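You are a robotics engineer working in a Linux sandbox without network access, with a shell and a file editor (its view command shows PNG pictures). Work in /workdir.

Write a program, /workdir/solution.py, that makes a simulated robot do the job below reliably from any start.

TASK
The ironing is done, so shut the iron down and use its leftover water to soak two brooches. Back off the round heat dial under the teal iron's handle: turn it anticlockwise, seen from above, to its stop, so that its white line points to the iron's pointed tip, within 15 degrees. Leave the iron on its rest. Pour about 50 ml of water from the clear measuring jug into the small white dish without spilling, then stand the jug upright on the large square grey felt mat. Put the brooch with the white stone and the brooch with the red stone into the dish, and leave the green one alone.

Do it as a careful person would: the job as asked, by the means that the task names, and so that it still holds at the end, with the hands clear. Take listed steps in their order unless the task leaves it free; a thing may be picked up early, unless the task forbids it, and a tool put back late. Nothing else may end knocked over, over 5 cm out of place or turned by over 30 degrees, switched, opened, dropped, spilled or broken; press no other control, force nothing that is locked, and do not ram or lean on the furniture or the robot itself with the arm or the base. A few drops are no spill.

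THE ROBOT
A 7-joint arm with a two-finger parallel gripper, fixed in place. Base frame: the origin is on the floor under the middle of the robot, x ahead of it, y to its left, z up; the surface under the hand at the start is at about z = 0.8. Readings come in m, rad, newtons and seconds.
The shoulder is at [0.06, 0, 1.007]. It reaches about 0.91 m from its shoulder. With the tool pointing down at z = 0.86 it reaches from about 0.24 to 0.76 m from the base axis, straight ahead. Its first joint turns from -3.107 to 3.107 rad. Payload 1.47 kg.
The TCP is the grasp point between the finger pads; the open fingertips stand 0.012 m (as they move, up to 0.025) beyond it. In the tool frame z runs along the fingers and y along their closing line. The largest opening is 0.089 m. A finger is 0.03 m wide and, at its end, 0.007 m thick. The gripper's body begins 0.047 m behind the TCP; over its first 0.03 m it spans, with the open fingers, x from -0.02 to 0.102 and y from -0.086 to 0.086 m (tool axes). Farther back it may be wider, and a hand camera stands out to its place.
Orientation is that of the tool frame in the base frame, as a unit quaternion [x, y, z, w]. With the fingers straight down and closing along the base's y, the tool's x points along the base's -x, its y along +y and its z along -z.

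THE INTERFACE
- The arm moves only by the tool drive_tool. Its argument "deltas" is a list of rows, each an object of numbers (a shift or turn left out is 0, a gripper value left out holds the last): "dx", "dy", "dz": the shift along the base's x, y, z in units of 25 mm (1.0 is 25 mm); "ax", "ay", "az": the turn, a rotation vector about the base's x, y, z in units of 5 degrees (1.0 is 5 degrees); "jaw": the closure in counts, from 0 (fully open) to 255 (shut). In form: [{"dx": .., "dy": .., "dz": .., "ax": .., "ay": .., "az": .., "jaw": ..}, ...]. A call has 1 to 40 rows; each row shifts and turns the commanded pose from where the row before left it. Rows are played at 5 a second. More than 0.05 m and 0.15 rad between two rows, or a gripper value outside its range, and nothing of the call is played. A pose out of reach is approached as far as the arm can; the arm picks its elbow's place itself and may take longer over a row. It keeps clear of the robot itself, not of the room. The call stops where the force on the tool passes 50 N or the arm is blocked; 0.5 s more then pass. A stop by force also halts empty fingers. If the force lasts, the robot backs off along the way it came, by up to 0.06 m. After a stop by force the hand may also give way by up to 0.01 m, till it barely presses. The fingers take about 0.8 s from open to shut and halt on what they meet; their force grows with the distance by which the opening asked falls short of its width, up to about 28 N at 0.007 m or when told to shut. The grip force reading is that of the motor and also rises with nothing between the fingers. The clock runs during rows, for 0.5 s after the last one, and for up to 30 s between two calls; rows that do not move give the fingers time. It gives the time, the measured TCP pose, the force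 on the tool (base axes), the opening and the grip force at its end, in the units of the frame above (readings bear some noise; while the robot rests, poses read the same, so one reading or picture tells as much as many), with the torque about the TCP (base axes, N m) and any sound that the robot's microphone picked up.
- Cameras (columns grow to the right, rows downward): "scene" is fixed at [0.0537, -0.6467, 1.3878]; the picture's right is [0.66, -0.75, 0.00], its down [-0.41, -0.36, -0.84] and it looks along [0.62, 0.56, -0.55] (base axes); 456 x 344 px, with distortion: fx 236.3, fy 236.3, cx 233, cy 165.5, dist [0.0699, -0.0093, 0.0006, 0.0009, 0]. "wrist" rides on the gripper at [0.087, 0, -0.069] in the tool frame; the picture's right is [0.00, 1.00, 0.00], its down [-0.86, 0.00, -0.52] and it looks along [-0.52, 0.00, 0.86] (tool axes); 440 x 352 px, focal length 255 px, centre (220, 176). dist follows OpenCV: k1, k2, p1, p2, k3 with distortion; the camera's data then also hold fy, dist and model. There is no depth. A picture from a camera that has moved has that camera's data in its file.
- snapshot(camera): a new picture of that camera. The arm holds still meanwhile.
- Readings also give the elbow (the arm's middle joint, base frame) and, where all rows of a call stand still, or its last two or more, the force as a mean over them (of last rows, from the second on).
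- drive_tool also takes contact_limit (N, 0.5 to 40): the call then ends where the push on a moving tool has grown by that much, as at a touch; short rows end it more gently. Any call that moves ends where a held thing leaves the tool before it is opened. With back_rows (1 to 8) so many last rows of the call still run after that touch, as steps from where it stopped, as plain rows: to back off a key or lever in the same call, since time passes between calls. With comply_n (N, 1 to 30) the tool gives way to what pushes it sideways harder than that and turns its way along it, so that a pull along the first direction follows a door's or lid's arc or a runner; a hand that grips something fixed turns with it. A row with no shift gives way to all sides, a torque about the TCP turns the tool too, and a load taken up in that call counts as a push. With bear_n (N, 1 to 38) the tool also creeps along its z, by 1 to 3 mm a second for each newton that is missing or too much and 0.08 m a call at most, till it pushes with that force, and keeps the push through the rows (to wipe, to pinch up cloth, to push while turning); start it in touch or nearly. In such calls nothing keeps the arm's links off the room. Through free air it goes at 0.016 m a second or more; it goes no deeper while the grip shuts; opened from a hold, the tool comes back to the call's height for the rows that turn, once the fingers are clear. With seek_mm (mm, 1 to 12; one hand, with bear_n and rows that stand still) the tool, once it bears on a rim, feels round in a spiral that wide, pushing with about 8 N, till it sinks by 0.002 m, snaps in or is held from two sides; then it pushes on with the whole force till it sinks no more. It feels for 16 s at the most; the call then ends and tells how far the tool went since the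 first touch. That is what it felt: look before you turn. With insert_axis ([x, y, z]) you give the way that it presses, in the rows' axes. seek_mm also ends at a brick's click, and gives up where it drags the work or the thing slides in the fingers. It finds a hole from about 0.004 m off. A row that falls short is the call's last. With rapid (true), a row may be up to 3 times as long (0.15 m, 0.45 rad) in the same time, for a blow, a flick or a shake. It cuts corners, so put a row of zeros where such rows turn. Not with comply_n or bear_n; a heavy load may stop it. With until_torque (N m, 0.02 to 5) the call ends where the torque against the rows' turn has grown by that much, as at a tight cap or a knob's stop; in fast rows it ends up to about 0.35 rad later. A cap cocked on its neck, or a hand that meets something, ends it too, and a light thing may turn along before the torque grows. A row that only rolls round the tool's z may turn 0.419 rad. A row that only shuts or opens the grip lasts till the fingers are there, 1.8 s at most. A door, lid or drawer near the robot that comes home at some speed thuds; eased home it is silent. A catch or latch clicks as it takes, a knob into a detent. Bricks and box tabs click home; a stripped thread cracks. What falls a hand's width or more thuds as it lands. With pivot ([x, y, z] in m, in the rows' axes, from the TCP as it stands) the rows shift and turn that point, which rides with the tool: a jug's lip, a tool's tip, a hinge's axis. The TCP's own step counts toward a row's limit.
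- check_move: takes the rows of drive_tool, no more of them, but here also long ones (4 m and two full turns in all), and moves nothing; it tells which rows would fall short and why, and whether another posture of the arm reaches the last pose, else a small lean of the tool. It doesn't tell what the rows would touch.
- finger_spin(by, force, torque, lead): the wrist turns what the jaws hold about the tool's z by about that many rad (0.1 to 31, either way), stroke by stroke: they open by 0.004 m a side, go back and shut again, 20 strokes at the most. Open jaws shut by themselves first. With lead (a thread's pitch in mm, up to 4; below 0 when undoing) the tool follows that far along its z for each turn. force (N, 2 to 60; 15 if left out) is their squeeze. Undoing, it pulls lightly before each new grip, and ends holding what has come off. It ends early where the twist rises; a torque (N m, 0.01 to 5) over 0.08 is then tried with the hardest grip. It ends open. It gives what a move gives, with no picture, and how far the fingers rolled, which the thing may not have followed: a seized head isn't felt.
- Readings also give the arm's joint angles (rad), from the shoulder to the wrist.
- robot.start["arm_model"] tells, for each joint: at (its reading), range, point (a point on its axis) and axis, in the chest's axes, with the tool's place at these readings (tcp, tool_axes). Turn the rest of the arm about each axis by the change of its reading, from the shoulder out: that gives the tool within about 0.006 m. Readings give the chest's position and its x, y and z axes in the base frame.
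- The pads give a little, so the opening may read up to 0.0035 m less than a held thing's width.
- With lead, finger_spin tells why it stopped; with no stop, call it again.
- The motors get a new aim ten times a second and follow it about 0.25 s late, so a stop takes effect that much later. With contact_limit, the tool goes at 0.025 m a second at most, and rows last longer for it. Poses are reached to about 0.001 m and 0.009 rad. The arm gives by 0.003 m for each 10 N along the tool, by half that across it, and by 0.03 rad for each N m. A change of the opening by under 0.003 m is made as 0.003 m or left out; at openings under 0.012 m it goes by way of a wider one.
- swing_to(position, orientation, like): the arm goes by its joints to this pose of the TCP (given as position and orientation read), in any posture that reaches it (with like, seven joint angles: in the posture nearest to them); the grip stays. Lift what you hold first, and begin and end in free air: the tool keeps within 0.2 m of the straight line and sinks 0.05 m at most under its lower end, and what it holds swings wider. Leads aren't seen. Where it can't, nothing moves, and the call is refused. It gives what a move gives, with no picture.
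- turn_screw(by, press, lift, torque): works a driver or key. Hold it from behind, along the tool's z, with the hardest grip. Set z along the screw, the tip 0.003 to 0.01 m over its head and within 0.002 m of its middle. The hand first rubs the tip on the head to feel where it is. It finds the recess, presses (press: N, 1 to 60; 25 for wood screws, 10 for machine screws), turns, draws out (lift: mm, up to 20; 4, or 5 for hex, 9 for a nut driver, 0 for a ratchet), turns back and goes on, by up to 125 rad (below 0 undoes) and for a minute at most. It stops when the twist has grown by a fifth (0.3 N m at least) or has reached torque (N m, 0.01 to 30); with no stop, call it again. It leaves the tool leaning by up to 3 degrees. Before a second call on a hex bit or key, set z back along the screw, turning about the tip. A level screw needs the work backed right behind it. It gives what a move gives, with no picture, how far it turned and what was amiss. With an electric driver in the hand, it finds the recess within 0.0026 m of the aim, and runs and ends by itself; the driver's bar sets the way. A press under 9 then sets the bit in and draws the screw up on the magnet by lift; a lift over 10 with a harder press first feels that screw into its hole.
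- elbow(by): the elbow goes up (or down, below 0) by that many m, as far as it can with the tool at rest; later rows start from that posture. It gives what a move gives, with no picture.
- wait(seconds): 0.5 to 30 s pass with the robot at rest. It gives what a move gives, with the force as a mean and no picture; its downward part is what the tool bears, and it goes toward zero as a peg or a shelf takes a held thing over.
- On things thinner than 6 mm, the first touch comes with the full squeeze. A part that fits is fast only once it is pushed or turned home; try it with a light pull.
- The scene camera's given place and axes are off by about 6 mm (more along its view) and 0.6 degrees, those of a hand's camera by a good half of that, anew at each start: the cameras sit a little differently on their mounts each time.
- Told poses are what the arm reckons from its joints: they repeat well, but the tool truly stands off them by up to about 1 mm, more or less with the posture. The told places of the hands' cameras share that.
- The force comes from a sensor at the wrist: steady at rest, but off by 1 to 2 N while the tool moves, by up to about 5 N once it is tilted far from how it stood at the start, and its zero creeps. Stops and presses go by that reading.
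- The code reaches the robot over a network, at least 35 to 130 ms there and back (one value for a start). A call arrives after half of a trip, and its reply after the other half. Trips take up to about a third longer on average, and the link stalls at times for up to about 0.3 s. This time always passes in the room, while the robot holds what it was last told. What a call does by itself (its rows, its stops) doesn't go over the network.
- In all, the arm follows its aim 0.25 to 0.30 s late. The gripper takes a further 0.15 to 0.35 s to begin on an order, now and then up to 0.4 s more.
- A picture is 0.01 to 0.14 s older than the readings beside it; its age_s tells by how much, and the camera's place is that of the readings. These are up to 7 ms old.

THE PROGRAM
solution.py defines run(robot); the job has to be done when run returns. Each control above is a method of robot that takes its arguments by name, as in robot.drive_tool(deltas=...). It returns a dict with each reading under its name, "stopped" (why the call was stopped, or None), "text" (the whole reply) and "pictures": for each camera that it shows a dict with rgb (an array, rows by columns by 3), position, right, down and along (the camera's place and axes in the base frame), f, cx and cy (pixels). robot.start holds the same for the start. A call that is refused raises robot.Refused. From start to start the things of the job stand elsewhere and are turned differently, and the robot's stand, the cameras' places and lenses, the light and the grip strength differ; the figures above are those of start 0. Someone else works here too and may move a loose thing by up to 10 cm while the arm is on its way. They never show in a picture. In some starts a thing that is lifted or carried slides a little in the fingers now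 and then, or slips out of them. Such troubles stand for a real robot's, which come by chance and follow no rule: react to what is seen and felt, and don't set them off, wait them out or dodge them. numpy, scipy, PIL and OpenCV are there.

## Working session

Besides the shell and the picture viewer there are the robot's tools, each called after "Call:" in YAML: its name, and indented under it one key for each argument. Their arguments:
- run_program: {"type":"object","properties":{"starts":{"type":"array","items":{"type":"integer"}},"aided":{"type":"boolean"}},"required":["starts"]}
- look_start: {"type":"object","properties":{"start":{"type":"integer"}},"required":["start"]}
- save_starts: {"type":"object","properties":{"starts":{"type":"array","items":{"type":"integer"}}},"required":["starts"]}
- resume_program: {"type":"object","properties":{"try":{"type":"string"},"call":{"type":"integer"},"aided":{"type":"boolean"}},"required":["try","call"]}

Start 0 reads:
time: 0.0
position: [0.3778, 0.2675, 1.1157]
orientation: [0.0, 1.0, 0.0, 0.0]
wrist_force: [0.0, 0.0, 0.0]
torque: [0.0, 0.0, 0.0]
grip_width: 0.0888
grip_force: 0.0
joint angles: [0.749, -0.201, -0.042, 1.829, -0.009, 1.513, -2.433]
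elbow: [0.056, -0.007, 1.3049]
chest position: [-0.0002, -0.0002, 1.0071]
chest axes: [[1.0, -0.0002, 0.0], [0.0002, 1.0, 0.0], [0.0, 0.0, 1.0]]
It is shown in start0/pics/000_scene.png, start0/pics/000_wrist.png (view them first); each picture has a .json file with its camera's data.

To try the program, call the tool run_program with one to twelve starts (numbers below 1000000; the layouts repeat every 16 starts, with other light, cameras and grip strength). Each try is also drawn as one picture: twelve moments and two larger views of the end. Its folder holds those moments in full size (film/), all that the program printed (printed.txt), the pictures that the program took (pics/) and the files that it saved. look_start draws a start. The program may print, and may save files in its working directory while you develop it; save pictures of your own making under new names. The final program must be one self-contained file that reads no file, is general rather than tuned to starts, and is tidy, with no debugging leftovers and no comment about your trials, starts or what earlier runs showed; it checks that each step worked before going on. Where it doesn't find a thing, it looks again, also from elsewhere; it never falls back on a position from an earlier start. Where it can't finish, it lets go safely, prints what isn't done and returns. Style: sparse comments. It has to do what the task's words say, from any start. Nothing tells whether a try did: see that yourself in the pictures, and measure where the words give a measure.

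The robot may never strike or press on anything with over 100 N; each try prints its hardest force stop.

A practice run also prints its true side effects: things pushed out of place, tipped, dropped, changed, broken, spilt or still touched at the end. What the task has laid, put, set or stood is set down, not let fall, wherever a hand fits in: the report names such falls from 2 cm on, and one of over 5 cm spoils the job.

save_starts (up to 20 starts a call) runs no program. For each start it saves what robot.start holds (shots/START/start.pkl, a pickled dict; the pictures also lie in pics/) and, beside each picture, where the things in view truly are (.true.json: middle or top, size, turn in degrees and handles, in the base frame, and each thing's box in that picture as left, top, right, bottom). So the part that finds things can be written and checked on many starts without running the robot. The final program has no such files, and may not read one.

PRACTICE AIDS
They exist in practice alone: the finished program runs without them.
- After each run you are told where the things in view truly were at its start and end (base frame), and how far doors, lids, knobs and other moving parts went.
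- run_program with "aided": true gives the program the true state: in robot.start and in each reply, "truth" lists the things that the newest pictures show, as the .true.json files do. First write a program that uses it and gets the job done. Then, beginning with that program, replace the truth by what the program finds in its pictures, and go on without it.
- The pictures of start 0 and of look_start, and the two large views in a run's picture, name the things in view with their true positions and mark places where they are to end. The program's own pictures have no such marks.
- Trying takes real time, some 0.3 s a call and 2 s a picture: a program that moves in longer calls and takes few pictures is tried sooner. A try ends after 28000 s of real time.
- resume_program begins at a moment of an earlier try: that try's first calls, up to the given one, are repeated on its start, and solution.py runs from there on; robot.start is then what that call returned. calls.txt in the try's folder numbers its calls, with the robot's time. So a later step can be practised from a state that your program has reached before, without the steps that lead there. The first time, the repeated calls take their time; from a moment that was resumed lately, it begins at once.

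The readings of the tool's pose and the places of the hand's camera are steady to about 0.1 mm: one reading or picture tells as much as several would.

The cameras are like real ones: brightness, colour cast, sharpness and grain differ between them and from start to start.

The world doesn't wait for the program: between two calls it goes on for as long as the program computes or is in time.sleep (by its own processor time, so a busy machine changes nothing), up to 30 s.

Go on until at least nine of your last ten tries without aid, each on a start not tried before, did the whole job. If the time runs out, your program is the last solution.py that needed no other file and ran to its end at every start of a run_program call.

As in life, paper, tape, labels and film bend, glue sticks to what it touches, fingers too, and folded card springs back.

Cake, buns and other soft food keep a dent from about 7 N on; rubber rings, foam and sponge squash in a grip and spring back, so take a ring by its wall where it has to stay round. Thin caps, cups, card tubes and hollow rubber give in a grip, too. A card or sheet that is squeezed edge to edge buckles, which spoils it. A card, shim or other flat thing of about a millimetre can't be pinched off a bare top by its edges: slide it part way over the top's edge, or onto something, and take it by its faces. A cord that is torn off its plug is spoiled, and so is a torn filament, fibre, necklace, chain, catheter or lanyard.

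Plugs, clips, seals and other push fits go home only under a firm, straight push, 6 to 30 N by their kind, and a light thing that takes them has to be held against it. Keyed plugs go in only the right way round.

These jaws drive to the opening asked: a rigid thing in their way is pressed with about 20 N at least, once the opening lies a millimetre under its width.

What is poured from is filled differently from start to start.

```bash
cd /workdir; ls -laR . | head -50; cat start0/pics/*.json; nproc; free -g; python3 -V; pip list 2>/dev/null
```

```text
.:
total 16
drwxr-xr-x  4 agent agent 4096 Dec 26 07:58 .
drwxr-xr-x 22 root  root  4096 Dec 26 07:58 ..
drwxr-xr-x  2 agent agent 4096 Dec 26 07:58 pics
drwxr-xr-x  3 agent agent 4096 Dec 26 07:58 start0

./pics:
total 8
drwxr-xr-x 2 agent agent 4096 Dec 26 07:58 .
drwxr-xr-x 4 agent agent 4096 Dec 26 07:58 ..

./start0:
total 12
drwxr-xr-x 3 agent agent 4096 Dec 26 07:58 .
drwxr-xr-x 4 agent agent 4096 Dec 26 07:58 ..
drwxr-xr-x 2 agent agent 4096 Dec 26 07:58 pics

./start0/pics:
total 448
drwxr-xr-x 2 agent agent   4096 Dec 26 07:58 .
drwxr-xr-x 3 agent agent   4096 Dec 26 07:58 ..
-rw-r--r-- 1 agent agent    276 Jan  1  1970 000_scene.json
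-rw-r--r-- 1 agent agent 258901 Jan  1  1970 000_scene.png
-rw-r--r-- 1 agent agent    194 Jan  1  1970 000_wrist.json
-rw-r--r-- 1 agent agent 177211 Jan  1  1970 000_wrist.png
{"position": [0.0537, -0.6467, 1.3878], "right": [0.6649, -0.7469, 0.0], "down": [-0.4099, -0.3649, -0.836], "along": [0.6244, 0.5559, -0.5488], "f": 236.3, "cx": 233.0, "cy": 165.5, "fy": 236.3, "dist": [0.0699, -0.0093, 0.0006, 0.0009, 0], "model": "radial", "age_s": 0.042}{"position": [0.2905, 0.2677, 1.1851], "right": [-0.0021, 1.0, -0.0006], "down": [0.856, 0.0022, 0.5171], "along": [0.5171, 0.0006, -0.856], "f": 255.4, "cx": 220.0, "cy": 176.0, "age_s": 0.019}2
               total        used        free      shared  buff/cache   available
Mem:               3           0           3           0           0           3
Swap:              0           0           0
Python 3.13.15
```

View /workdir/start0/pics/000_scene.png

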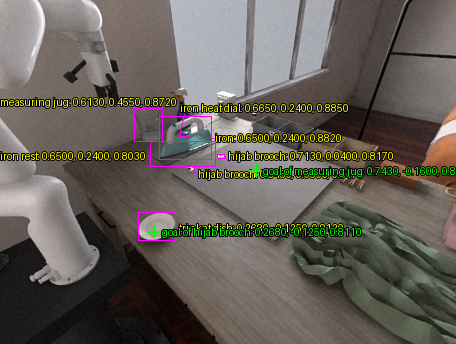

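View /workdir/start0/pics/000_wrist.png

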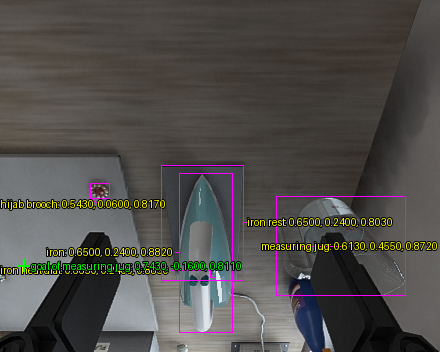

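Call:
save_starts:
  starts: [0,1,2,3,4,5,6,7,8,9,10,11,12,13,14,15]

```text
shots/0: start.pkl, pics/000_scene.true.json, pics/000_wrist.true.json
shots/1: start.pkl, pics/000_scene.true.json, pics/000_wrist.true.json
shots/2: start.pkl, pics/000_scene.true.json, pics/000_wrist.true.json
shots/3: start.pkl, pics/000_scene.true.json, pics/000_wrist.true.json
shots/4: start.pkl, pics/000_scene.true.json, pics/000_wrist.true.json
shots/5: start.pkl, pics/000_scene.true.json, pics/000_wrist.true.json
shots/6: start.pkl, pics/000_scene.true.json, pics/000_wrist.true.json
shots/7: start.pkl, pics/000_scene.true.json, pics/000_wrist.true.json
shots/8: start.pkl, pics/000_scene.true.json, pics/000_wrist.true.json
shots/9: start.pkl, pics/000_scene.true.json, pics/000_wrist.true.json
shots/10: start.pkl, pics/000_scene.true.json, pics/000_wrist.true.json
shots/11: start.pkl, pics/000_scene.true.json, pics/000_wrist.true.json
shots/12: start.pkl, pics/000_scene.true.json, pics/000_wrist.true.json
shots/13: start.pkl, pics/000_scene.true.json, pics/000_wrist.true.json
shots/14: start.pkl, pics/000_scene.true.json, pics/000_wrist.true.json
shots/15: start.pkl, pics/000_scene.true.json, pics/000_wrist.true.json
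```

```bash
cd /workdir; ls -R shots/0; cat shots/0/pics/*.true.json; python3 -c "
import pickle
d=pickle.load(open('shots/0/start.pkl','rb'))
for k,v in d.items():
    if k=='pictures':
        for c,p in v.items(): print(c,{a:(b if a!='rgb' else b.shape) for a,b in p.items()})
    else: print(k,v)
import numpy, scipy, cv2, PIL
print(numpy.__version__, scipy.__version__, cv2.__version__, PIL.__version__)
"; python3 -c "import matplotlib; print(matplotlib.__version__)"; python3 -c "import torch"; python3 -c "import sklearn"; which gcc g++
```

```text
shots/0:
pics
start.pkl

shots/0/pics:
000_scene.json
000_scene.png
000_scene.true.json
000_wrist.json
000_wrist.png
000_wrist.true.json
{"time_s": 0.0, "things": [{"name": "iron heat dial", "centre": [0.665, 0.24, 0.885], "handles": [[0.665, 0.24, 0.886]], "moves": "turns", "axis": [0.0, 0.0, -1.0], "pivot": [0.665, 0.24, 0.88], "now": 170.0, "shut_open": [0.0, 270.0], "box": [180, 131, 189, 136]}, {"name": "measuring jug", "centre": [0.613, 0.455, 0.872], "size": [0.173, 0.12, 0.145], "yaw": -93.0, "tilt": 0, "foot_top_z": [0.8, 0.945], "handles": [[0.609, 0.375, 0.88]], "box": [134, 108, 162, 141]}, {"name": "trinket dish", "centre": [0.268, -0.125, 0.812], "size": [0.11, 0.11, 0.024], "yaw": 97.0, "tilt": 0, "foot_top_z": [0.8, 0.824], "box": [138, 212, 175, 240]}, {"name": "pressing mat", "top": [0.743, -0.16, 0.811], "size": [0.52, 0.52], "yaw": -90.0}, {"name": "hijab brooch", "centre": [0.713, 0.04, 0.817], "size": [0.032, 0.03, 0.01], "yaw": -90.0, "tilt": 0, "foot_top_z": [0.812, 0.822], "box": [217, 154, 224, 158]}, {"name": "hijab brooch", "centre": [0.543, 0.06, 0.817], "size": [0.032, 0.03, 0.01], "yaw": -90.0, "tilt": 0, "foot_top_z": [0.812, 0.822], "box": [185, 166, 194, 171]}, {"name": "iron", "centre": [0.65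, 0.24, 0.882], "size": [0.28, 0.115, 0.151], "yaw": 0.0, "tilt": 0, "foot_top_z": [0.806, 0.957], "handles": [[0.66, 0.24, 0.935]], "box": [159, 116, 211, 159]}, {"name": "iron rest", "centre": [0.65, 0.24, 0.803], "size": [0.14, 0.3, 0.006], "yaw": -90.0, "tilt": 0, "foot_top_z": [0.8, 0.806], "box": [150, 141, 215, 166]}]}{"time_s": 0.0, "things": [{"name": "iron heat dial", "centre": [0.665, 0.24, 0.885], "handles": [[0.665, 0.24, 0.886]], "moves": "turns", "axis": [0.0, 0.0, -1.0], "pivot": [0.665, 0.24, 0.88], "now": 170.0, "shut_open": [0.0, 270.0], "box": [210, 264, 215, 277]}, {"name": "measuring jug", "centre": [0.613, 0.455, 0.872], "size": [0.173, 0.12, 0.145], "yaw": -93.0, "tilt": 0, "foot_top_z": [0.8, 0.945], "handles": [[0.609, 0.375, 0.88]], "box": [276, 196, 405, 295]}, {"name": "trinket dish", "centre": [0.268, -0.125, 0.812], "size": [0.11, 0.11, 0.024], "yaw": 97.0, "tilt": 0, "foot_top_z": [0.8, 0.824]}, {"name": "pressing mat", "top": [0.743, -0.16, 0.811], "size": [0.52, 0.52], "yaw": -90.0}, {"name": "hijab brooch", "centre": [0.713, 0.04, 0.817], "size": [0.032, 0.03, 0.01], "yaw": -90.0, "tilt": 0, "foot_top_z": [0.812, 0.822]}, {"name": "hijab brooch", "centre": [0.543, 0.06, 0.817], "size": [0.032, 0.03, 0.01], "yaw": -90.0, "tilt": 0, "foot_top_z": [0.812, 0.822], "box": [90, 183, 109, 198]}, {"name": "iron", "centre": [0.65, 0.24, 0.882], "size": [0.28, 0.115, 0.151], "yaw": 0.0, "tilt": 0, "foot_top_z": [0.806, 0.957], "handles": [[0.66, 0.24, 0.935]], "box": [179, 173, 232, 332]}, {"name": "iron rest", "centre": [0.65, 0.24, 0.803], "size": [0.14, 0.3, 0.006], "yaw": -90.0, "tilt": 0, "foot_top_z": [0.8, 0.806], "box": [161, 165, 243, 280]}]}stopped None
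text time: 0.0
position: [0.3778, 0.2675, 1.1157]
orientation: [0.0, 1.0, 0.0, 0.0]
wrist_force: [0.0, 0.0, 0.0]
torque: [0.0, 0.0, 0.0]
grip_width: 0.0888
grip_force: 0.0
joint angles: [0.749, -0.201, -0.042, 1.829, -0.009, 1.513, -2.433]
elbow: [0.056, -0.007, 1.3049]
chest position: [-0.0002, -0.0002, 1.0071]
chest axes: [[1.0, -0.0002, 0.0], [0.0002, 1.0, 0.0], [0.0, 0.0, 1.0]]
time 0.0
position [0.3778, 0.2675, 1.1157]
orientation [0.0, 1.0, 0.0, 0.0]
wrist_force [0.0, 0.0, 0.0]
torque [0.0, 0.0, 0.0]
grip_width 0.0888
grip_force 0.0
joint angles [0.749, -0.201, -0.042, 1.829, -0.009, 1.513, -2.433]
elbow [0.056, -0.007, 1.3049]
chest position [-0.0002, -0.0002, 1.0071]
chest axes [[1.0, -0.0002, 0.0], [0.0002, 1.0, 0.0], [0.0, 0.0, 1.0]]
scene {'position': array([ 0.0537, -0.6467,  1.3878]), 'right': array([ 0.6649, -0.7469,  0.    ]), 'down': array([-0.4099, -0.3649, -0.836 ]), 'along': array([ 0.6244,  0.5559, -0.5488]), 'f': 236.3, 'cx': 233.0, 'cy': 165.5, 'fy': 236.3, 'dist': array([ 0.0699, -0.0093,  0.0006,  0.0009,  0.    ]), 'model': 'radial', 'age_s': 0.042, 'rgb': (344, 456, 3)}
wrist {'position': array([0.2905, 0.2677, 1.1851]), 'right': array([-2.1e-03,  1.0e+00, -6.0e-04]), 'down': array([0.856 , 0.0022, 0.5171]), 'along': array([ 5.171e-01,  6.000e-04, -8.560e-01]), 'f': 255.4, 'cx': 220.0, 'cy': 176.0, 'age_s': 0.019, 'rgb': (352, 440, 3)}
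arm_model {'at': [0.74857, -0.20141, -0.04224, 1.82876, -0.00855, 1.51372, -2.43369], 'range': [[-3.05433, 3.05433], [-2.02458, 2.05949], [-3.05433, 3.05433], [-0.05236, 3.15905], [-3.05433, 3.05433], [-1.65806, 3.10669], [-3.05433, 3.05433]], 'point': [[0.06, 0.0, 0.0], [0.06, 0.0, 0.0], [0.0171, -0.0399, 0.2871], [0.0562, -0.0065, 0.2976], [0.3198, 0.2181, 0.3555], [0.3198, 0.2181, 0.3555], [0.3776, 0.2676, 0.2585]], 'axis': [[0.0, 0.0, 1.0], [-0.6806, 0.7327, 0.0], [-0.1465, -0.1361, 0.9798], [-0.6497, 0.7601, 0.0084], [0.7586, 0.649, -0.0568], [-0.6501, 0.7598, -0.0002], [0.0003, 0.0, -1.0]], 'slides': [False, False, False, False, False, False, False], 'tcp': [0.3777, 0.2676, 0.1087], 'tool_axes': [[-1.0, 0.0003, -0.0003], [0.0003, 1.0, 0.0], [0.0003, 0.0, -1.0]]}
2.3.5 1.16.1 4.12.0 12.3.0Traceback (most recent call last):
  File "<string>", line 1, in <module>
    import matplotlib; print(matplotlib.__version__)
    ^^^^^^^^^^^^^^^^^
ModuleNotFoundError: No module named 'matplotlib'
Traceback (most recent call last):
  File "<string>", line 1, in <module>
    import torch
ModuleNotFoundError: No module named 'torch'
Traceback (most recent call last):
  File "<string>", line 1, in <module>
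    import sklearn
ModuleNotFoundError: No module named 'sklearn'
which: no gcc in (/usr/local/sbin:/usr/local/bin:/usr/sbin:/usr/bin:/sbin:/bin)
which: no g++ in (/usr/local/sbin:/usr/local/bin:/usr/sbin:/usr/bin:/sbin:/bin)
```

```bash
cd /workdir; mkdir -p dev out; cat > dev/mont.py <<'E'
import pickle, numpy as np, cv2, json
from PIL import Image
for cam in ['scene','wrist']:
  for g in range(2):
    ims=[]
    for s in range(g*8,g*8+8):
        d=pickle.load(open(f'shots/{s}/start.pkl','rb'))
        im=d['pictures'][cam]['rgb'].copy()
        im=cv2.resize(im,(456,344))
        cv2.putText(im,str(s),(5,20),0,0.7,(255,255,0),2)
        ims.append(im)
    Image.fromarray(np.vstack([np.hstack(ims[i*4:i*4+4]) for i in range(2)])).save(f'out/m_{cam}{g}.png')
for s in range(16):
    d=pickle.load(open(f'shots/{s}/start.pkl','rb'))
    print('==',s,d['position'],d['orientation'],d['pictures']['scene']['position'],d['pictures']['scene']['f'],d['pictures']['wrist']['f'],d['pictures']['wrist']['rgb'].shape, d['pictures']['scene']['rgb'].shape,d['chest position'])
    t=json.load(open(f'shots/{s}/pics/000_scene.true.json'))
    for x in t['things']:
        print('  ',x['name'],x.get('centre',x.get('top')),x.get('size'),x.get('yaw'),x.get('now',''),x.get('handles',''))
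E
python3 dev/mont.py
```

```text
== 0 [0.3778, 0.2675, 1.1157] [0.0, 1.0, 0.0, 0.0] [ 0.0537 -0.6467  1.3878] 236.3 255.4 (352, 440, 3) (344, 456, 3) [-0.0002, -0.0002, 1.0071]
   iron heat dial [0.665, 0.24, 0.885] None None 170.0 [[0.665, 0.24, 0.886]]
   measuring jug [0.613, 0.455, 0.872] [0.173, 0.12, 0.145] -93.0  [[0.609, 0.375, 0.88]]
   trinket dish [0.268, -0.125, 0.812] [0.11, 0.11, 0.024] 97.0  
   pressing mat [0.743, -0.16, 0.811] [0.52, 0.52] -90.0  
   hijab brooch [0.713, 0.04, 0.817] [0.032, 0.03, 0.01] -90.0  
   hijab brooch [0.543, 0.06, 0.817] [0.032, 0.03, 0.01] -90.0  
   iron [0.65, 0.24, 0.882] [0.28, 0.115, 0.151] 0.0  [[0.66, 0.24, 0.935]]
   iron rest [0.65, 0.24, 0.803] [0.14, 0.3, 0.006] -90.0  
== 1 [0.2487, 0.461, 1.0832] [0.0, 1.0, 0.0, 0.0] [ 0.3997 -0.4963  1.5465] 169.3 255.4 (352, 440, 3) (344, 456, 3) [0.0, 0.0001, 1.0069]
   iron heat dial [0.665, 0.29, 0.885] None None 170.0 [[0.665, 0.29, 0.886]]
   measuring jug [0.589, 0.497, 0.872] [0.173, 0.12, 0.145] -30.0  [[0.658, 0.457, 0.88]]
   trinket dish [0.262, 0.321, 0.812] [0.11, 0.11, 0.024] 173.0  
   pressing mat [0.717, -0.097, 0.811] [0.52, 0.52] -90.0  
   hijab brooch [0.687, 0.103, 0.817] [0.032, 0.03, 0.01] -90.0  
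   hijab brooch [0.517, 0.123, 0.817] [0.032, 0.03, 0.01] -90.0  
== 2 [0.3871, -0.06, 1.0683] [0.001, 1.0, 0.0, -0.001] [ 0.2228 -0.647   1.3868] 234.5 255.4 (352, 440, 3) (344, 456, 3) [-0.0001, 0.0001, 1.007]
   iron heat dial [0.665, 0.29, 0.885] None None 170.0 [[0.665, 0.29, 0.886]]
   measuring jug [0.557, 0.487, 0.872] [0.173, 0.12, 0.145] -48.0  [[0.611, 0.427, 0.88]]
   trinket dish [0.347, 0.315, 0.812] [0.11, 0.11, 0.024] -156.0  
   pressing mat [0.681, -0.11, 0.811] [0.52, 0.52] -90.0  
   hijab brooch [0.651, 0.09, 0.817] [0.032, 0.03, 0.01] -90.0  
   hijab brooch [0.481, 0.11, 0.817] [0.032, 0.03, 0.01] -90.0  
   pressing mat [0.681, -0.11, 0.806] [0.53, 0.53, 0.012] -90.0  
   hijab brooch [0.711, -0.17, 0.817] [0.032, 0.03, 0.01] -90.0  
== 3 [0.3663, 0.138, 1.1077] [0.0, 1.0, 0.0, 0.0] [ 0.4005 -0.4963  1.3865] 169.6 255.4 (352, 440, 3) (344, 456, 3) [-0.0, -0.0, 1.007]
   iron heat dial [0.665, 0.19, 0.885] None None 170.0 [[0.665, 0.19, 0.886]]
   measuring jug [0.562, 0.376, 0.872] [0.173, 0.12, 0.145] -167.0  [[0.483, 0.358, 0.88]]
   trinket dish [0.297, -0.014, 0.812] [0.11, 0.11, 0.024] 147.0  
   pressing mat [0.692, -0.21, 0.811] [0.52, 0.52] -90.0  
   hijab brooch [0.662, -0.01, 0.817] [0.032, 0.03, 0.01] -90.0  
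   hijab brooch [0.492, 0.01, 0.817] [0.032, 0.03, 0.01] -90.0  
   iron [0.65, 0.19, 0.882] [0.28, 0.115, 0.151] 0.0  [[0.66, 0.19, 0.935]]
   iron rest [0.65, 0.19, 0.803] [0.14, 0.3, 0.006] -90.0  
== 4 [0.4007, -0.2205, 1.1553] [0.001, 1.0, 0.0, 0.0] [ 0.0515 -0.6456  1.3874] 231.2 255.4 (352, 440, 3) (344, 456, 3) [0.0002, -0.0001, 1.007]
   iron heat dial [0.665, 0.24, 0.885] None None 170.0 [[0.665, 0.24, 0.886]]
   measuring jug [0.63, 0.432, 0.872] [0.173, 0.12, 0.145] -91.0  [[0.628, 0.352, 0.88]]
   trinket dish [0.44, 0.2, 0.812] [0.11, 0.11, 0.024] 92.0  
   pressing mat [0.692, -0.16, 0.811] [0.52, 0.52] -90.0  
   hijab brooch [0.662, 0.04, 0.817] [0.032, 0.03, 0.01] -90.0  
   hijab brooch [0.492, 0.06, 0.817] [0.032, 0.03, 0.01] -90.0  
== 5 [0.3182, 0.4276, 1.1213] [0.0, 1.0, 0.0, 0.0] [ 0.2214 -0.6458  1.5472] 211.4 255.4 (352, 440, 3) (344, 456, 3) [0.0, 0.0002, 1.0069]
   iron heat dial [0.665, 0.24, 0.885] None None 170.0 [[0.665, 0.24, 0.886]]
   measuring jug [0.613, 0.421, 0.872] [0.173, 0.12, 0.145] -81.0  [[0.625, 0.341, 0.88]]
   trinket dish [0.266, 0.257, 0.812] [0.11, 0.11, 0.024] -125.0  
   pressing mat [0.735, -0.16, 0.811] [0.52, 0.52] -90.0  
   hijab brooch [0.705, 0.04, 0.817] [0.032, 0.03, 0.01] -90.0  
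   hijab brooch [0.535, 0.06, 0.817] [0.032, 0.03, 0.01] -90.0  
== 6 [0.1794, 0.3327, 1.1443] [0.001, 1.0, 0.0, 0.0] [ 0.4027 -0.4967  1.547 ] 165.7 255.4 (352, 440, 3) (344, 456, 3) [0.0001, -0.0001, 1.0073]
   iron heat dial [0.665, 0.24, 0.885] None None 170.0 [[0.665, 0.24, 0.886]]
   measuring jug [0.659, 0.402, 0.872] [0.173, 0.12, 0.145] -3.0  [[0.739, 0.399, 0.88]]
   trinket dish [0.254, 0.297, 0.812] [0.11, 0.11, 0.024] -76.0  
   pressing mat [0.717, -0.125, 0.811] [0.52, 0.52] -90.0  
   hijab brooch [0.687, 0.075, 0.817] [0.032, 0.03, 0.01] -90.0  
   hijab brooch [0.517, 0.095, 0.817] [0.032, 0.03, 0.01] -90.0  
== 7 [0.392, -0.0033, 1.1196] [-0.001, 1.0, 0.001, 0.0] [ 0.2194 -0.6456  1.3871] 174.7 255.4 (352, 440, 3) (344, 456, 3) [-0.0001, 0.0001, 1.007]
   iron heat dial [0.665, 0.24, 0.885] None None 170.0 [[0.665, 0.24, 0.886]]
   measuring jug [0.458, 0.443, 0.872] [0.173, 0.12, 0.145] -141.0  [[0.395, 0.393, 0.88]]
   trinket dish [0.257, 0.109, 0.812] [0.11, 0.11, 0.024] -173.0  
   pressing mat [0.717, -0.126, 0.811] [0.52, 0.52] -90.0  
   hijab brooch [0.687, 0.074, 0.817] [0.032, 0.03, 0.01] -90.0  
   hijab brooch [0.517, 0.094, 0.817] [0.032, 0.03, 0.01] -90.0  
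== 8 [0.4935, -0.1949, 1.1258] [0.0, 1.0, 0.0, 0.0] [ 0.0539 -0.6466  1.3884] 213.7 255.4 (352, 440, 3) (344, 456, 3) [0.0001, 0.0, 1.007]
   iron heat dial [0.665, 0.24, 0.885] None None 170.0 [[0.665, 0.24, 0.886]]
   measuring jug [0.48, 0.451, 0.872] [0.173, 0.12, 0.145] 1.0  [[0.56, 0.453, 0.88]]
   trinket dish [0.318, -0.079, 0.812] [0.11, 0.11, 0.024] -115.0  
   pressing mat [0.717, -0.127, 0.811] [0.52, 0.52] -90.0  
   hijab brooch [0.687, 0.073, 0.817] [0.032, 0.03, 0.01] -90.0  
   hijab brooch [0.517, 0.093, 0.817] [0.032, 0.03, 0.01] -90.0  
   pressing mat [0.717, -0.127, 0.806] [0.53, 0.53, 0.012] -90.0  
   hijab brooch [0.747, -0.187, 0.817] [0.032, 0.03, 0.01] -90.0  
== 9 [0.3704, 0.1267, 1.0808] [0.001, 1.0, 0.0, 0.0] [ 0.2227 -0.6462  1.3875] 223.5 255.4 (352, 440, 3) (344, 456, 3) [0.0, -0.0, 1.007]
   iron heat dial [0.665, 0.29, 0.885] None None 170.0 [[0.665, 0.29, 0.886]]
   measuring jug [0.656, 0.488, 0.872] [0.173, 0.12, 0.145] 163.0  [[0.579, 0.511, 0.88]]
   trinket dish [0.276, 0.296, 0.812] [0.11, 0.11, 0.024] -132.0  
   pressing mat [0.696, -0.11, 0.811] [0.52, 0.52] -90.0  
   hijab brooch [0.666, 0.09, 0.817] [0.032, 0.03, 0.01] -90.0  
   hijab brooch [0.496, 0.11, 0.817] [0.032, 0.03, 0.01] -90.0  
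   iron [0.65, 0.29, 0.882] [0.28, 0.115, 0.151] 0.0  [[0.66, 0.29, 0.935]]
   iron rest [0.65, 0.29, 0.803] [0.14, 0.3, 0.006] -90.0  
== 10 [0.3912, -0.0192, 1.123] [0.0, 1.0, -0.001, -0.001] [ 0.4005 -0.4962  1.3866] 173.9 255.4 (352, 440, 3) (344, 456, 3) [-0.0001, 0.0, 1.007]
   iron heat dial [0.665, 0.24, 0.885] None None 170.0 [[0.665, 0.24, 0.886]]
   measuring jug [0.557, 0.443, 0.872] [0.173, 0.12, 0.145] -136.0  [[0.499, 0.387, 0.88]]
   trinket dish [0.259, 0.211, 0.812] [0.11, 0.11, 0.024] -103.0  
   pressing mat [0.682, -0.16, 0.811] [0.52, 0.52] -90.0  
   hijab brooch [0.652, 0.04, 0.817] [0.032, 0.03, 0.01] -90.0  
   hijab brooch [0.482, 0.06, 0.817] [0.032, 0.03, 0.01] -90.0  
== 11 [0.417, 0.0512, 1.1427] [0.0, 1.0, 0.0, 0.0] [ 0.2224 -0.4961  1.3874] 180.9 255.4 (352, 440, 3) (344, 456, 3) [-0.0, 0.0001, 1.0069]
   iron heat dial [0.665, 0.24, 0.885] None None 170.0 [[0.665, 0.24, 0.886]]
   measuring jug [0.55, 0.431, 0.872] [0.173, 0.12, 0.145] 74.0  [[0.572, 0.508, 0.88]]
   trinket dish [0.348, 0.158, 0.812] [0.11, 0.11, 0.024] 23.0  
   pressing mat [0.717, -0.13, 0.811] [0.52, 0.52] -90.0  
   hijab brooch [0.687, 0.07, 0.817] [0.032, 0.03, 0.01] -90.0  
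   hijab brooch [0.517, 0.09, 0.817] [0.032, 0.03, 0.01] -90.0  
   iron [0.65, 0.24, 0.882] [0.28, 0.115, 0.151] 0.0  [[0.66, 0.24, 0.935]]
== 12 [0.3607, 0.1524, 1.1338] [0.0, 1.0, 0.0, 0.0] [ 0.0519 -0.645   1.3887] 172.2 255.4 (352, 440, 3) (344, 456, 3) [-0.0, -0.0001, 1.007]
   iron heat dial [0.665, 0.19, 0.885] None None 170.0 [[0.665, 0.19, 0.886]]
   measuring jug [0.596, 0.406, 0.872] [0.173, 0.12, 0.145] -158.0  [[0.521, 0.376, 0.88]]
   trinket dish [0.286, 0.164, 0.812] [0.11, 0.11, 0.024] 52.0  
   pressing mat [0.717, -0.173, 0.811] [0.52, 0.52] -90.0  
   hijab brooch [0.687, 0.027, 0.817] [0.032, 0.03, 0.01] -90.0  
   hijab brooch [0.517, 0.047, 0.817] [0.032, 0.03, 0.01] -90.0  
   iron [0.65, 0.19, 0.882] [0.28, 0.115, 0.151] 0.0  [[0.66, 0.19, 0.935]]
   iron rest [0.65, 0.19, 0.803] [0.14, 0.3, 0.006] -90.0  
== 13 [0.3794, -0.22, 1.1374] [-0.001, 1.0, 0.0, 0.0] [ 0.0534 -0.498   1.3867] 187.5 255.4 (352, 440, 3) (344, 456, 3) [0.0001, 0.0, 1.007]
   iron heat dial [0.665, 0.24, 0.885] None None 170.0 [[0.665, 0.24, 0.886]]
   measuring jug [0.637, 0.438, 0.872] [0.173, 0.12, 0.145] 155.0  [[0.564, 0.472, 0.88]]
   trinket dish [0.326, -0.055, 0.812] [0.11, 0.11, 0.024] -171.0  
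   pressing mat [0.684, -0.16, 0.811] [0.52, 0.52] -90.0  
   hijab brooch [0.654, 0.04, 0.817] [0.032, 0.03, 0.01] -90.0  
   hijab brooch [0.484, 0.06, 0.817] [0.032, 0.03, 0.01] -90.0  
== 14 [0.3726, 0.2263, 1.1147] [0.0, 1.0, 0.0, 0.0] [ 0.0547 -0.498   1.388 ] 191.5 255.4 (352, 440, 3) (344, 456, 3) [0.0001, -0.0001, 1.0069]
   iron heat dial [0.665, 0.24, 0.885] None None 170.0 [[0.665, 0.24, 0.886]]
   measuring jug [0.599, 0.449, 0.872] [0.173, 0.12, 0.145] -100.0  [[0.584, 0.37, 0.88]]
   trinket dish [0.356, 0.287, 0.812] [0.11, 0.11, 0.024] -2.0  
   pressing mat [0.743, -0.16, 0.811] [0.52, 0.52] -90.0  
   hijab brooch [0.713, 0.04, 0.817] [0.032, 0.03, 0.01] -90.0  
   hijab brooch [0.543, 0.06, 0.817] [0.032, 0.03, 0.01] -90.0  
   iron [0.65, 0.24, 0.882] [0.28, 0.115, 0.151] 0.0  [[0.66, 0.24, 0.935]]
   iron rest [0.65, 0.24, 0.803] [0.14, 0.3, 0.006] -90.0  
   left table drawer [0.388, 0.162, 0.676] None None 0.0 
== 15 [0.3456, 0.358, 1.1585] [0.002, 1.0, 0.0, 0.0] [ 0.2205 -0.4958  1.387 ] 152.8 255.4 (352, 440, 3) (344, 456, 3) [0.0003, -0.0003, 1.0069]
   iron heat dial [0.665, 0.19, 0.885] None None 170.0 [[0.665, 0.19, 0.886]]
   measuring jug [0.499, 0.371, 0.872] [0.173, 0.12, 0.145] 175.0  [[0.418, 0.378, 0.88]]
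   trinket dish [0.393, 0.188, 0.812] [0.11, 0.11, 0.024] 163.0  
   pressing mat [0.75, -0.21, 0.811] [0.52, 0.52] -90.0  
   hijab brooch [0.72, -0.01, 0.817] [0.032, 0.03, 0.01] -90.0  
   hijab brooch [0.55, 0.01, 0.817] [0.032, 0.03, 0.01] -90.0  
```

View /workdir/out/m_scene0.png

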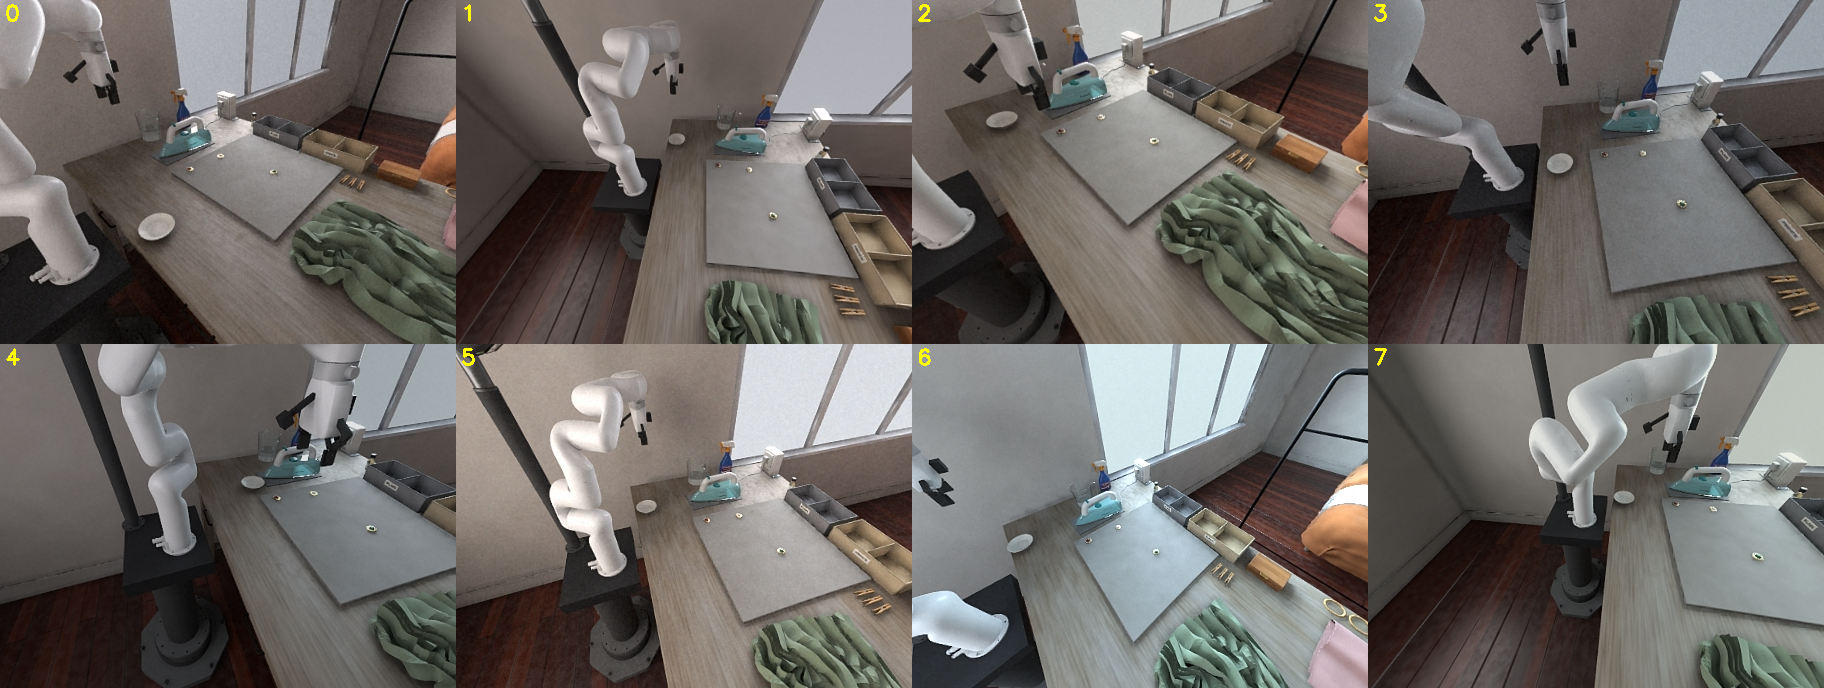

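View /workdir/out/m_scene1.png

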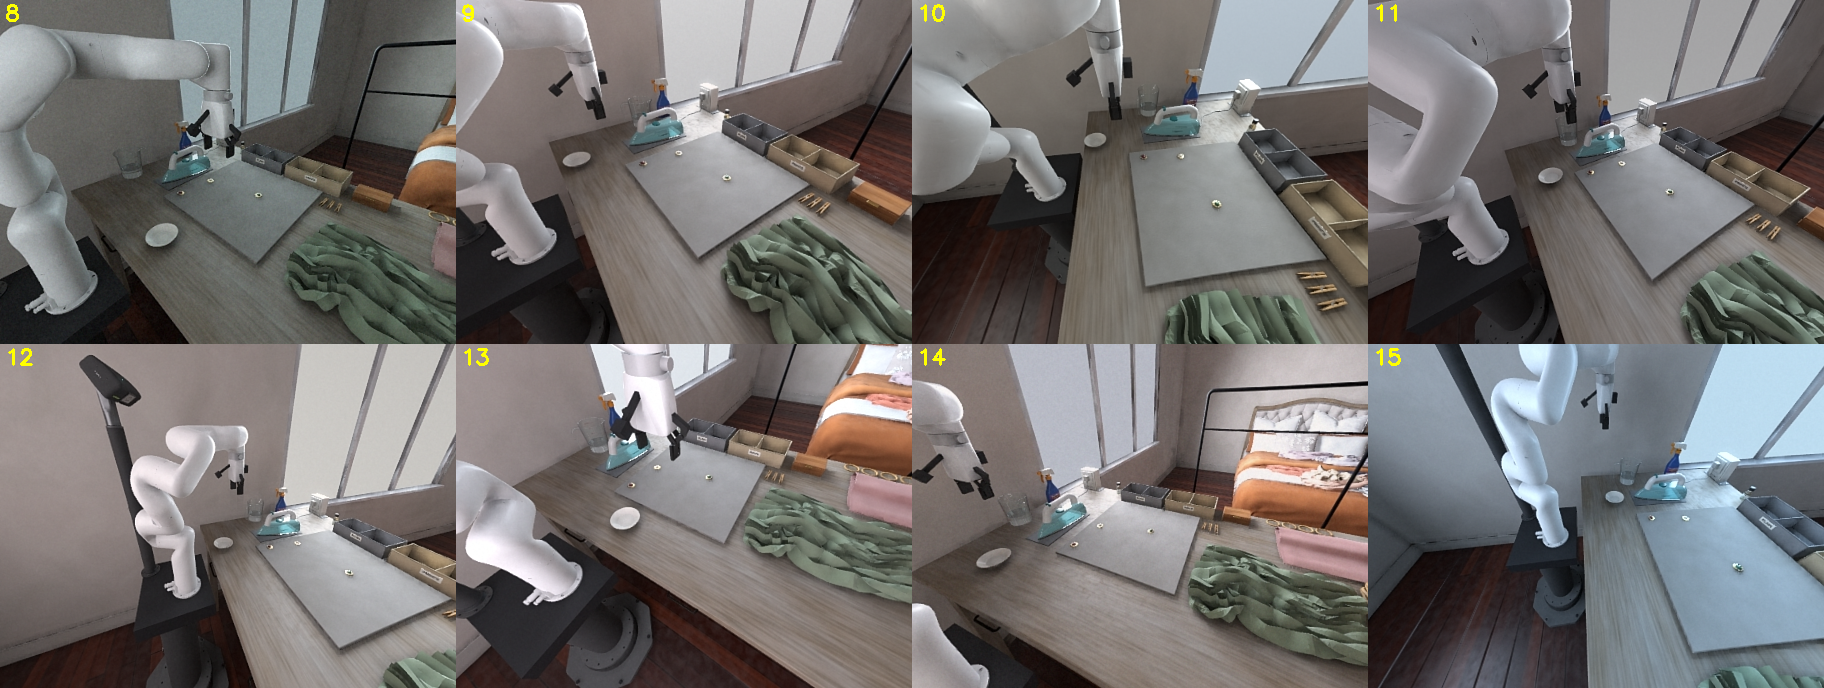

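View /workdir/out/m_wrist0.png

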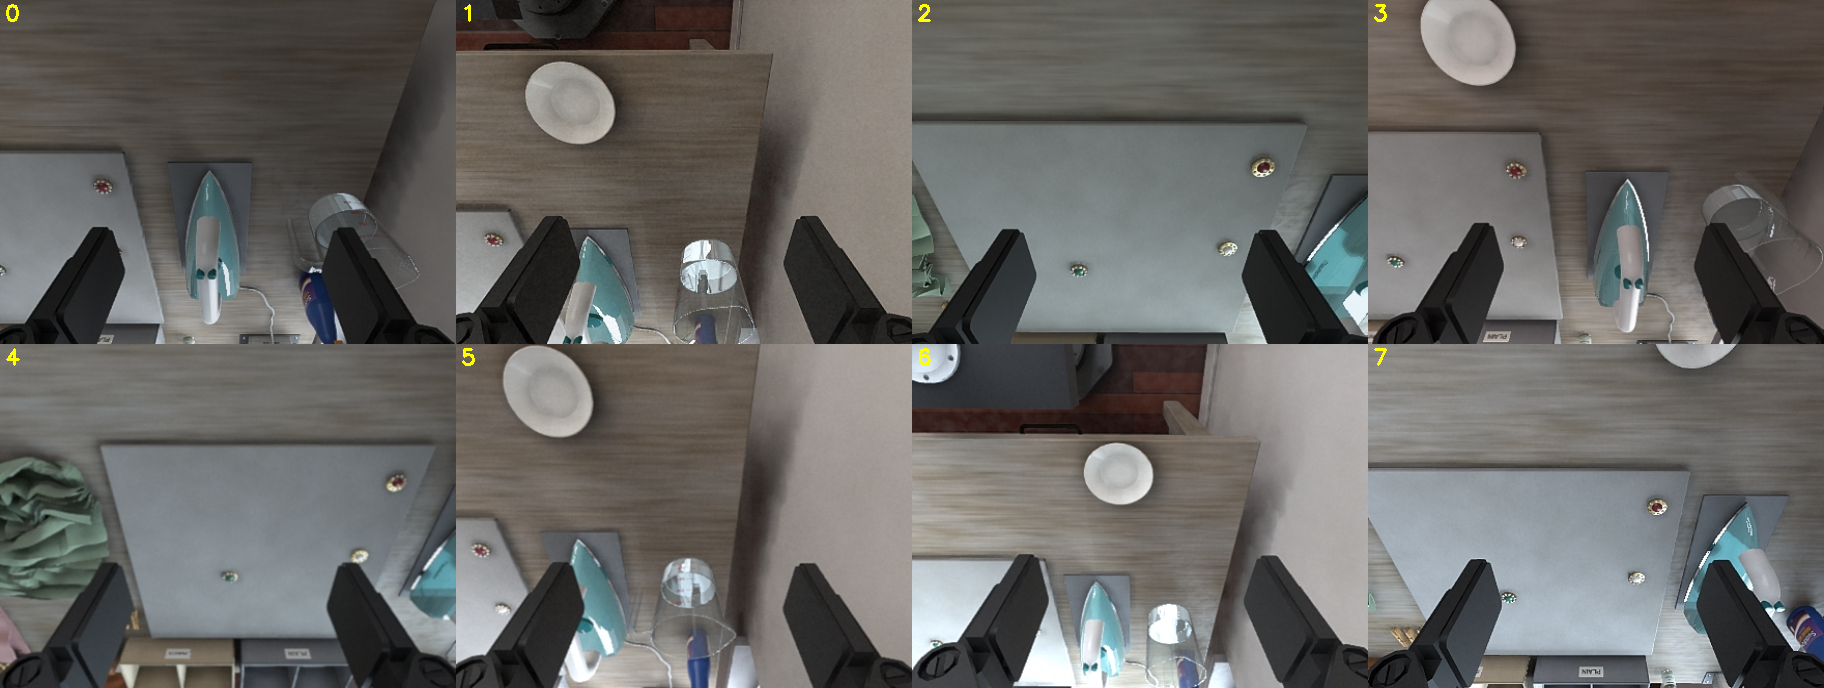

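View /workdir/out/m_wrist1.png

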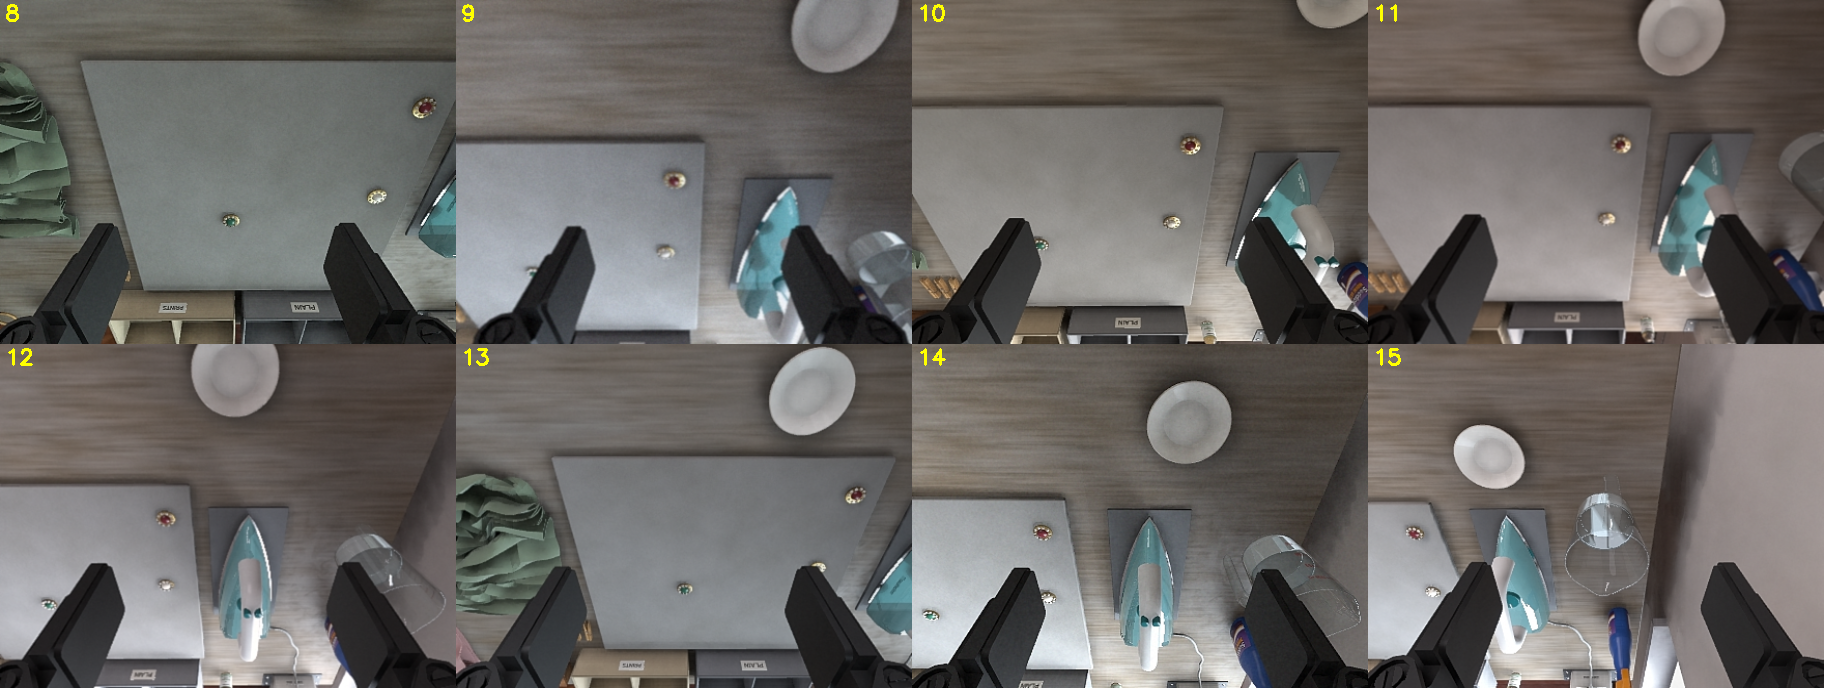

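```bash
cd /workdir; cat > dev/lib0.py <<'E'
import numpy as np, pickle, os, time
from scipy.spatial.transform import Rotation as Rot
CAM_P=np.array([0.087,0,-0.069])
CAM_R=np.array([[0,-0.856,-0.517],[1,0,0],[0,-0.517,0.856]])
def unit(v):
    v=np.asarray(v,float); return v/np.linalg.norm(v)
def rv(v): return Rot.from_rotvec(v).as_matrix()
def Rz(d): return rv([0,0,np.radians(d)])
def Ry(d): return rv([0,np.radians(d),0])
def Rx(d): return rv([np.radians(d),0,0])
DOWN=np.diag([-1.,1,-1])
def tool(yaw,lean=0,roll=0):
    return Rz(yaw)@Ry(-lean)@DOWN@Rz(roll)
class Arm:
    def __init__(s,robot):
        s.r=robot; s.take(robot.start); s.n=0; s.log=[]
    def take(s,o):
        s.o=o
        if 'position' in o:
            s.p=np.array(o['position']); s.R=Rot.from_quat(o['orientation']).as_matrix()
        return o
    def rows(s,p,R,v=0.04,w=0.13,jaw=None,p0=None,R0=None):
        p0=s.p if p0 is None else p0; R0=s.R if R0 is None else R0
        d=np.asarray(p)-p0; a=Rot.from_matrix(R@R0.T).as_rotvec()
        n=int(max(1,np.ceil(np.linalg.norm(d)/v),np.ceil(np.linalg.norm(a)/w)))
        row=dict(zip(('dx','dy','dz'),map(float,d/n/0.025))); row.update(zip(('ax','ay','az'),map(float,np.degrees(a)/n/5)))
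        if jaw is not None: row['jaw']=jaw
        return [dict(row) for _ in range(n)]
    def play(s,rows,**k):
        for i in range(0,len(rows),40):
            o=s.take(s.r.drive_tool(deltas=rows[i:i+40],**k))
            if o['stopped']: print('STOP',o['stopped']); break
        return o
    def go(s,p,R=None,v=0.04,w=0.13,jaw=None,**k):
        R=s.R if R is None else R
        o=s.play(s.rows(p,R,v,w,jaw),**k)
        e=np.linalg.norm(s.p-p); a=Rot.from_matrix(R@s.R.T).magnitude()
        print('go',np.round(p,4),'err %.4f %.4f'%(e,a),'q',o['joint angles'] if 'joint angles' in o else '', 'F',o['wrist_force'],'t',o['time'])
        return o
    def snap(s,cam='wrist',name=None):
        o=s.r.snapshot(camera=cam); pic=o['pictures'][cam]
        s.n+=1
        pickle.dump(dict(pic=pic,p=s.p,R=s.R,truth=o.get('truth')),open(f'{name or "v"}_{s.n:02d}.pkl','wb'))
        return pic
    def view(s,target,dist,yaw,pitch,name=None,roll=0):
        # camera looks at target, pitch = degrees from straight down
        R=tool(yaw,pitch-31.1,roll)
        along=R@CAM_R[:,2]
        p=np.asarray(target)-along*dist-R@CAM_P
        s.go(p,R)
        return s.snap('wrist',name)
def thing(o,name):
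    t=o['truth']; t=t['things'] if isinstance(t,dict) else t
    return [x for x in t if x['name']==name]
E
cat > dev/e1.py <<'E'
def run(robot):
    a=Arm(robot)
    print(os.getcwd()); print(robot.start['truth'])
    d=np.array(thing(robot.start,'iron heat dial')[0]['centre'])
    j=np.array(thing(robot.start,'measuring jug')[0]['centre'])
    o=a.go(a.p+[0,0,0.02]); print(o['text']); print(o.keys(), o['pictures'].keys())
    a.view(d,0.27,0,10)
    a.view(d,0.25,90,45)
    a.view(d,0.18,90,55)
    a.view(d,0.18,90,75)
    a.view(d+[0,0,0.0],0.3,90,75)
    a.view(d,0.17,60,60)
    a.view(d,0.27,30,50)
    a.view(j,0.3,30,40)
    a.view(j,0.3,20,10)
    a.view(j,0.3,20,60)
    a.view(j,0.27,10,85)
    for i in range(3):
        print(robot.wait(seconds=1)['text'])
    print(robot.check_move(deltas=[{'dx':20}]))
E
cat dev/lib0.py dev/e1.py > solution.py
```

```text
(no output)
```

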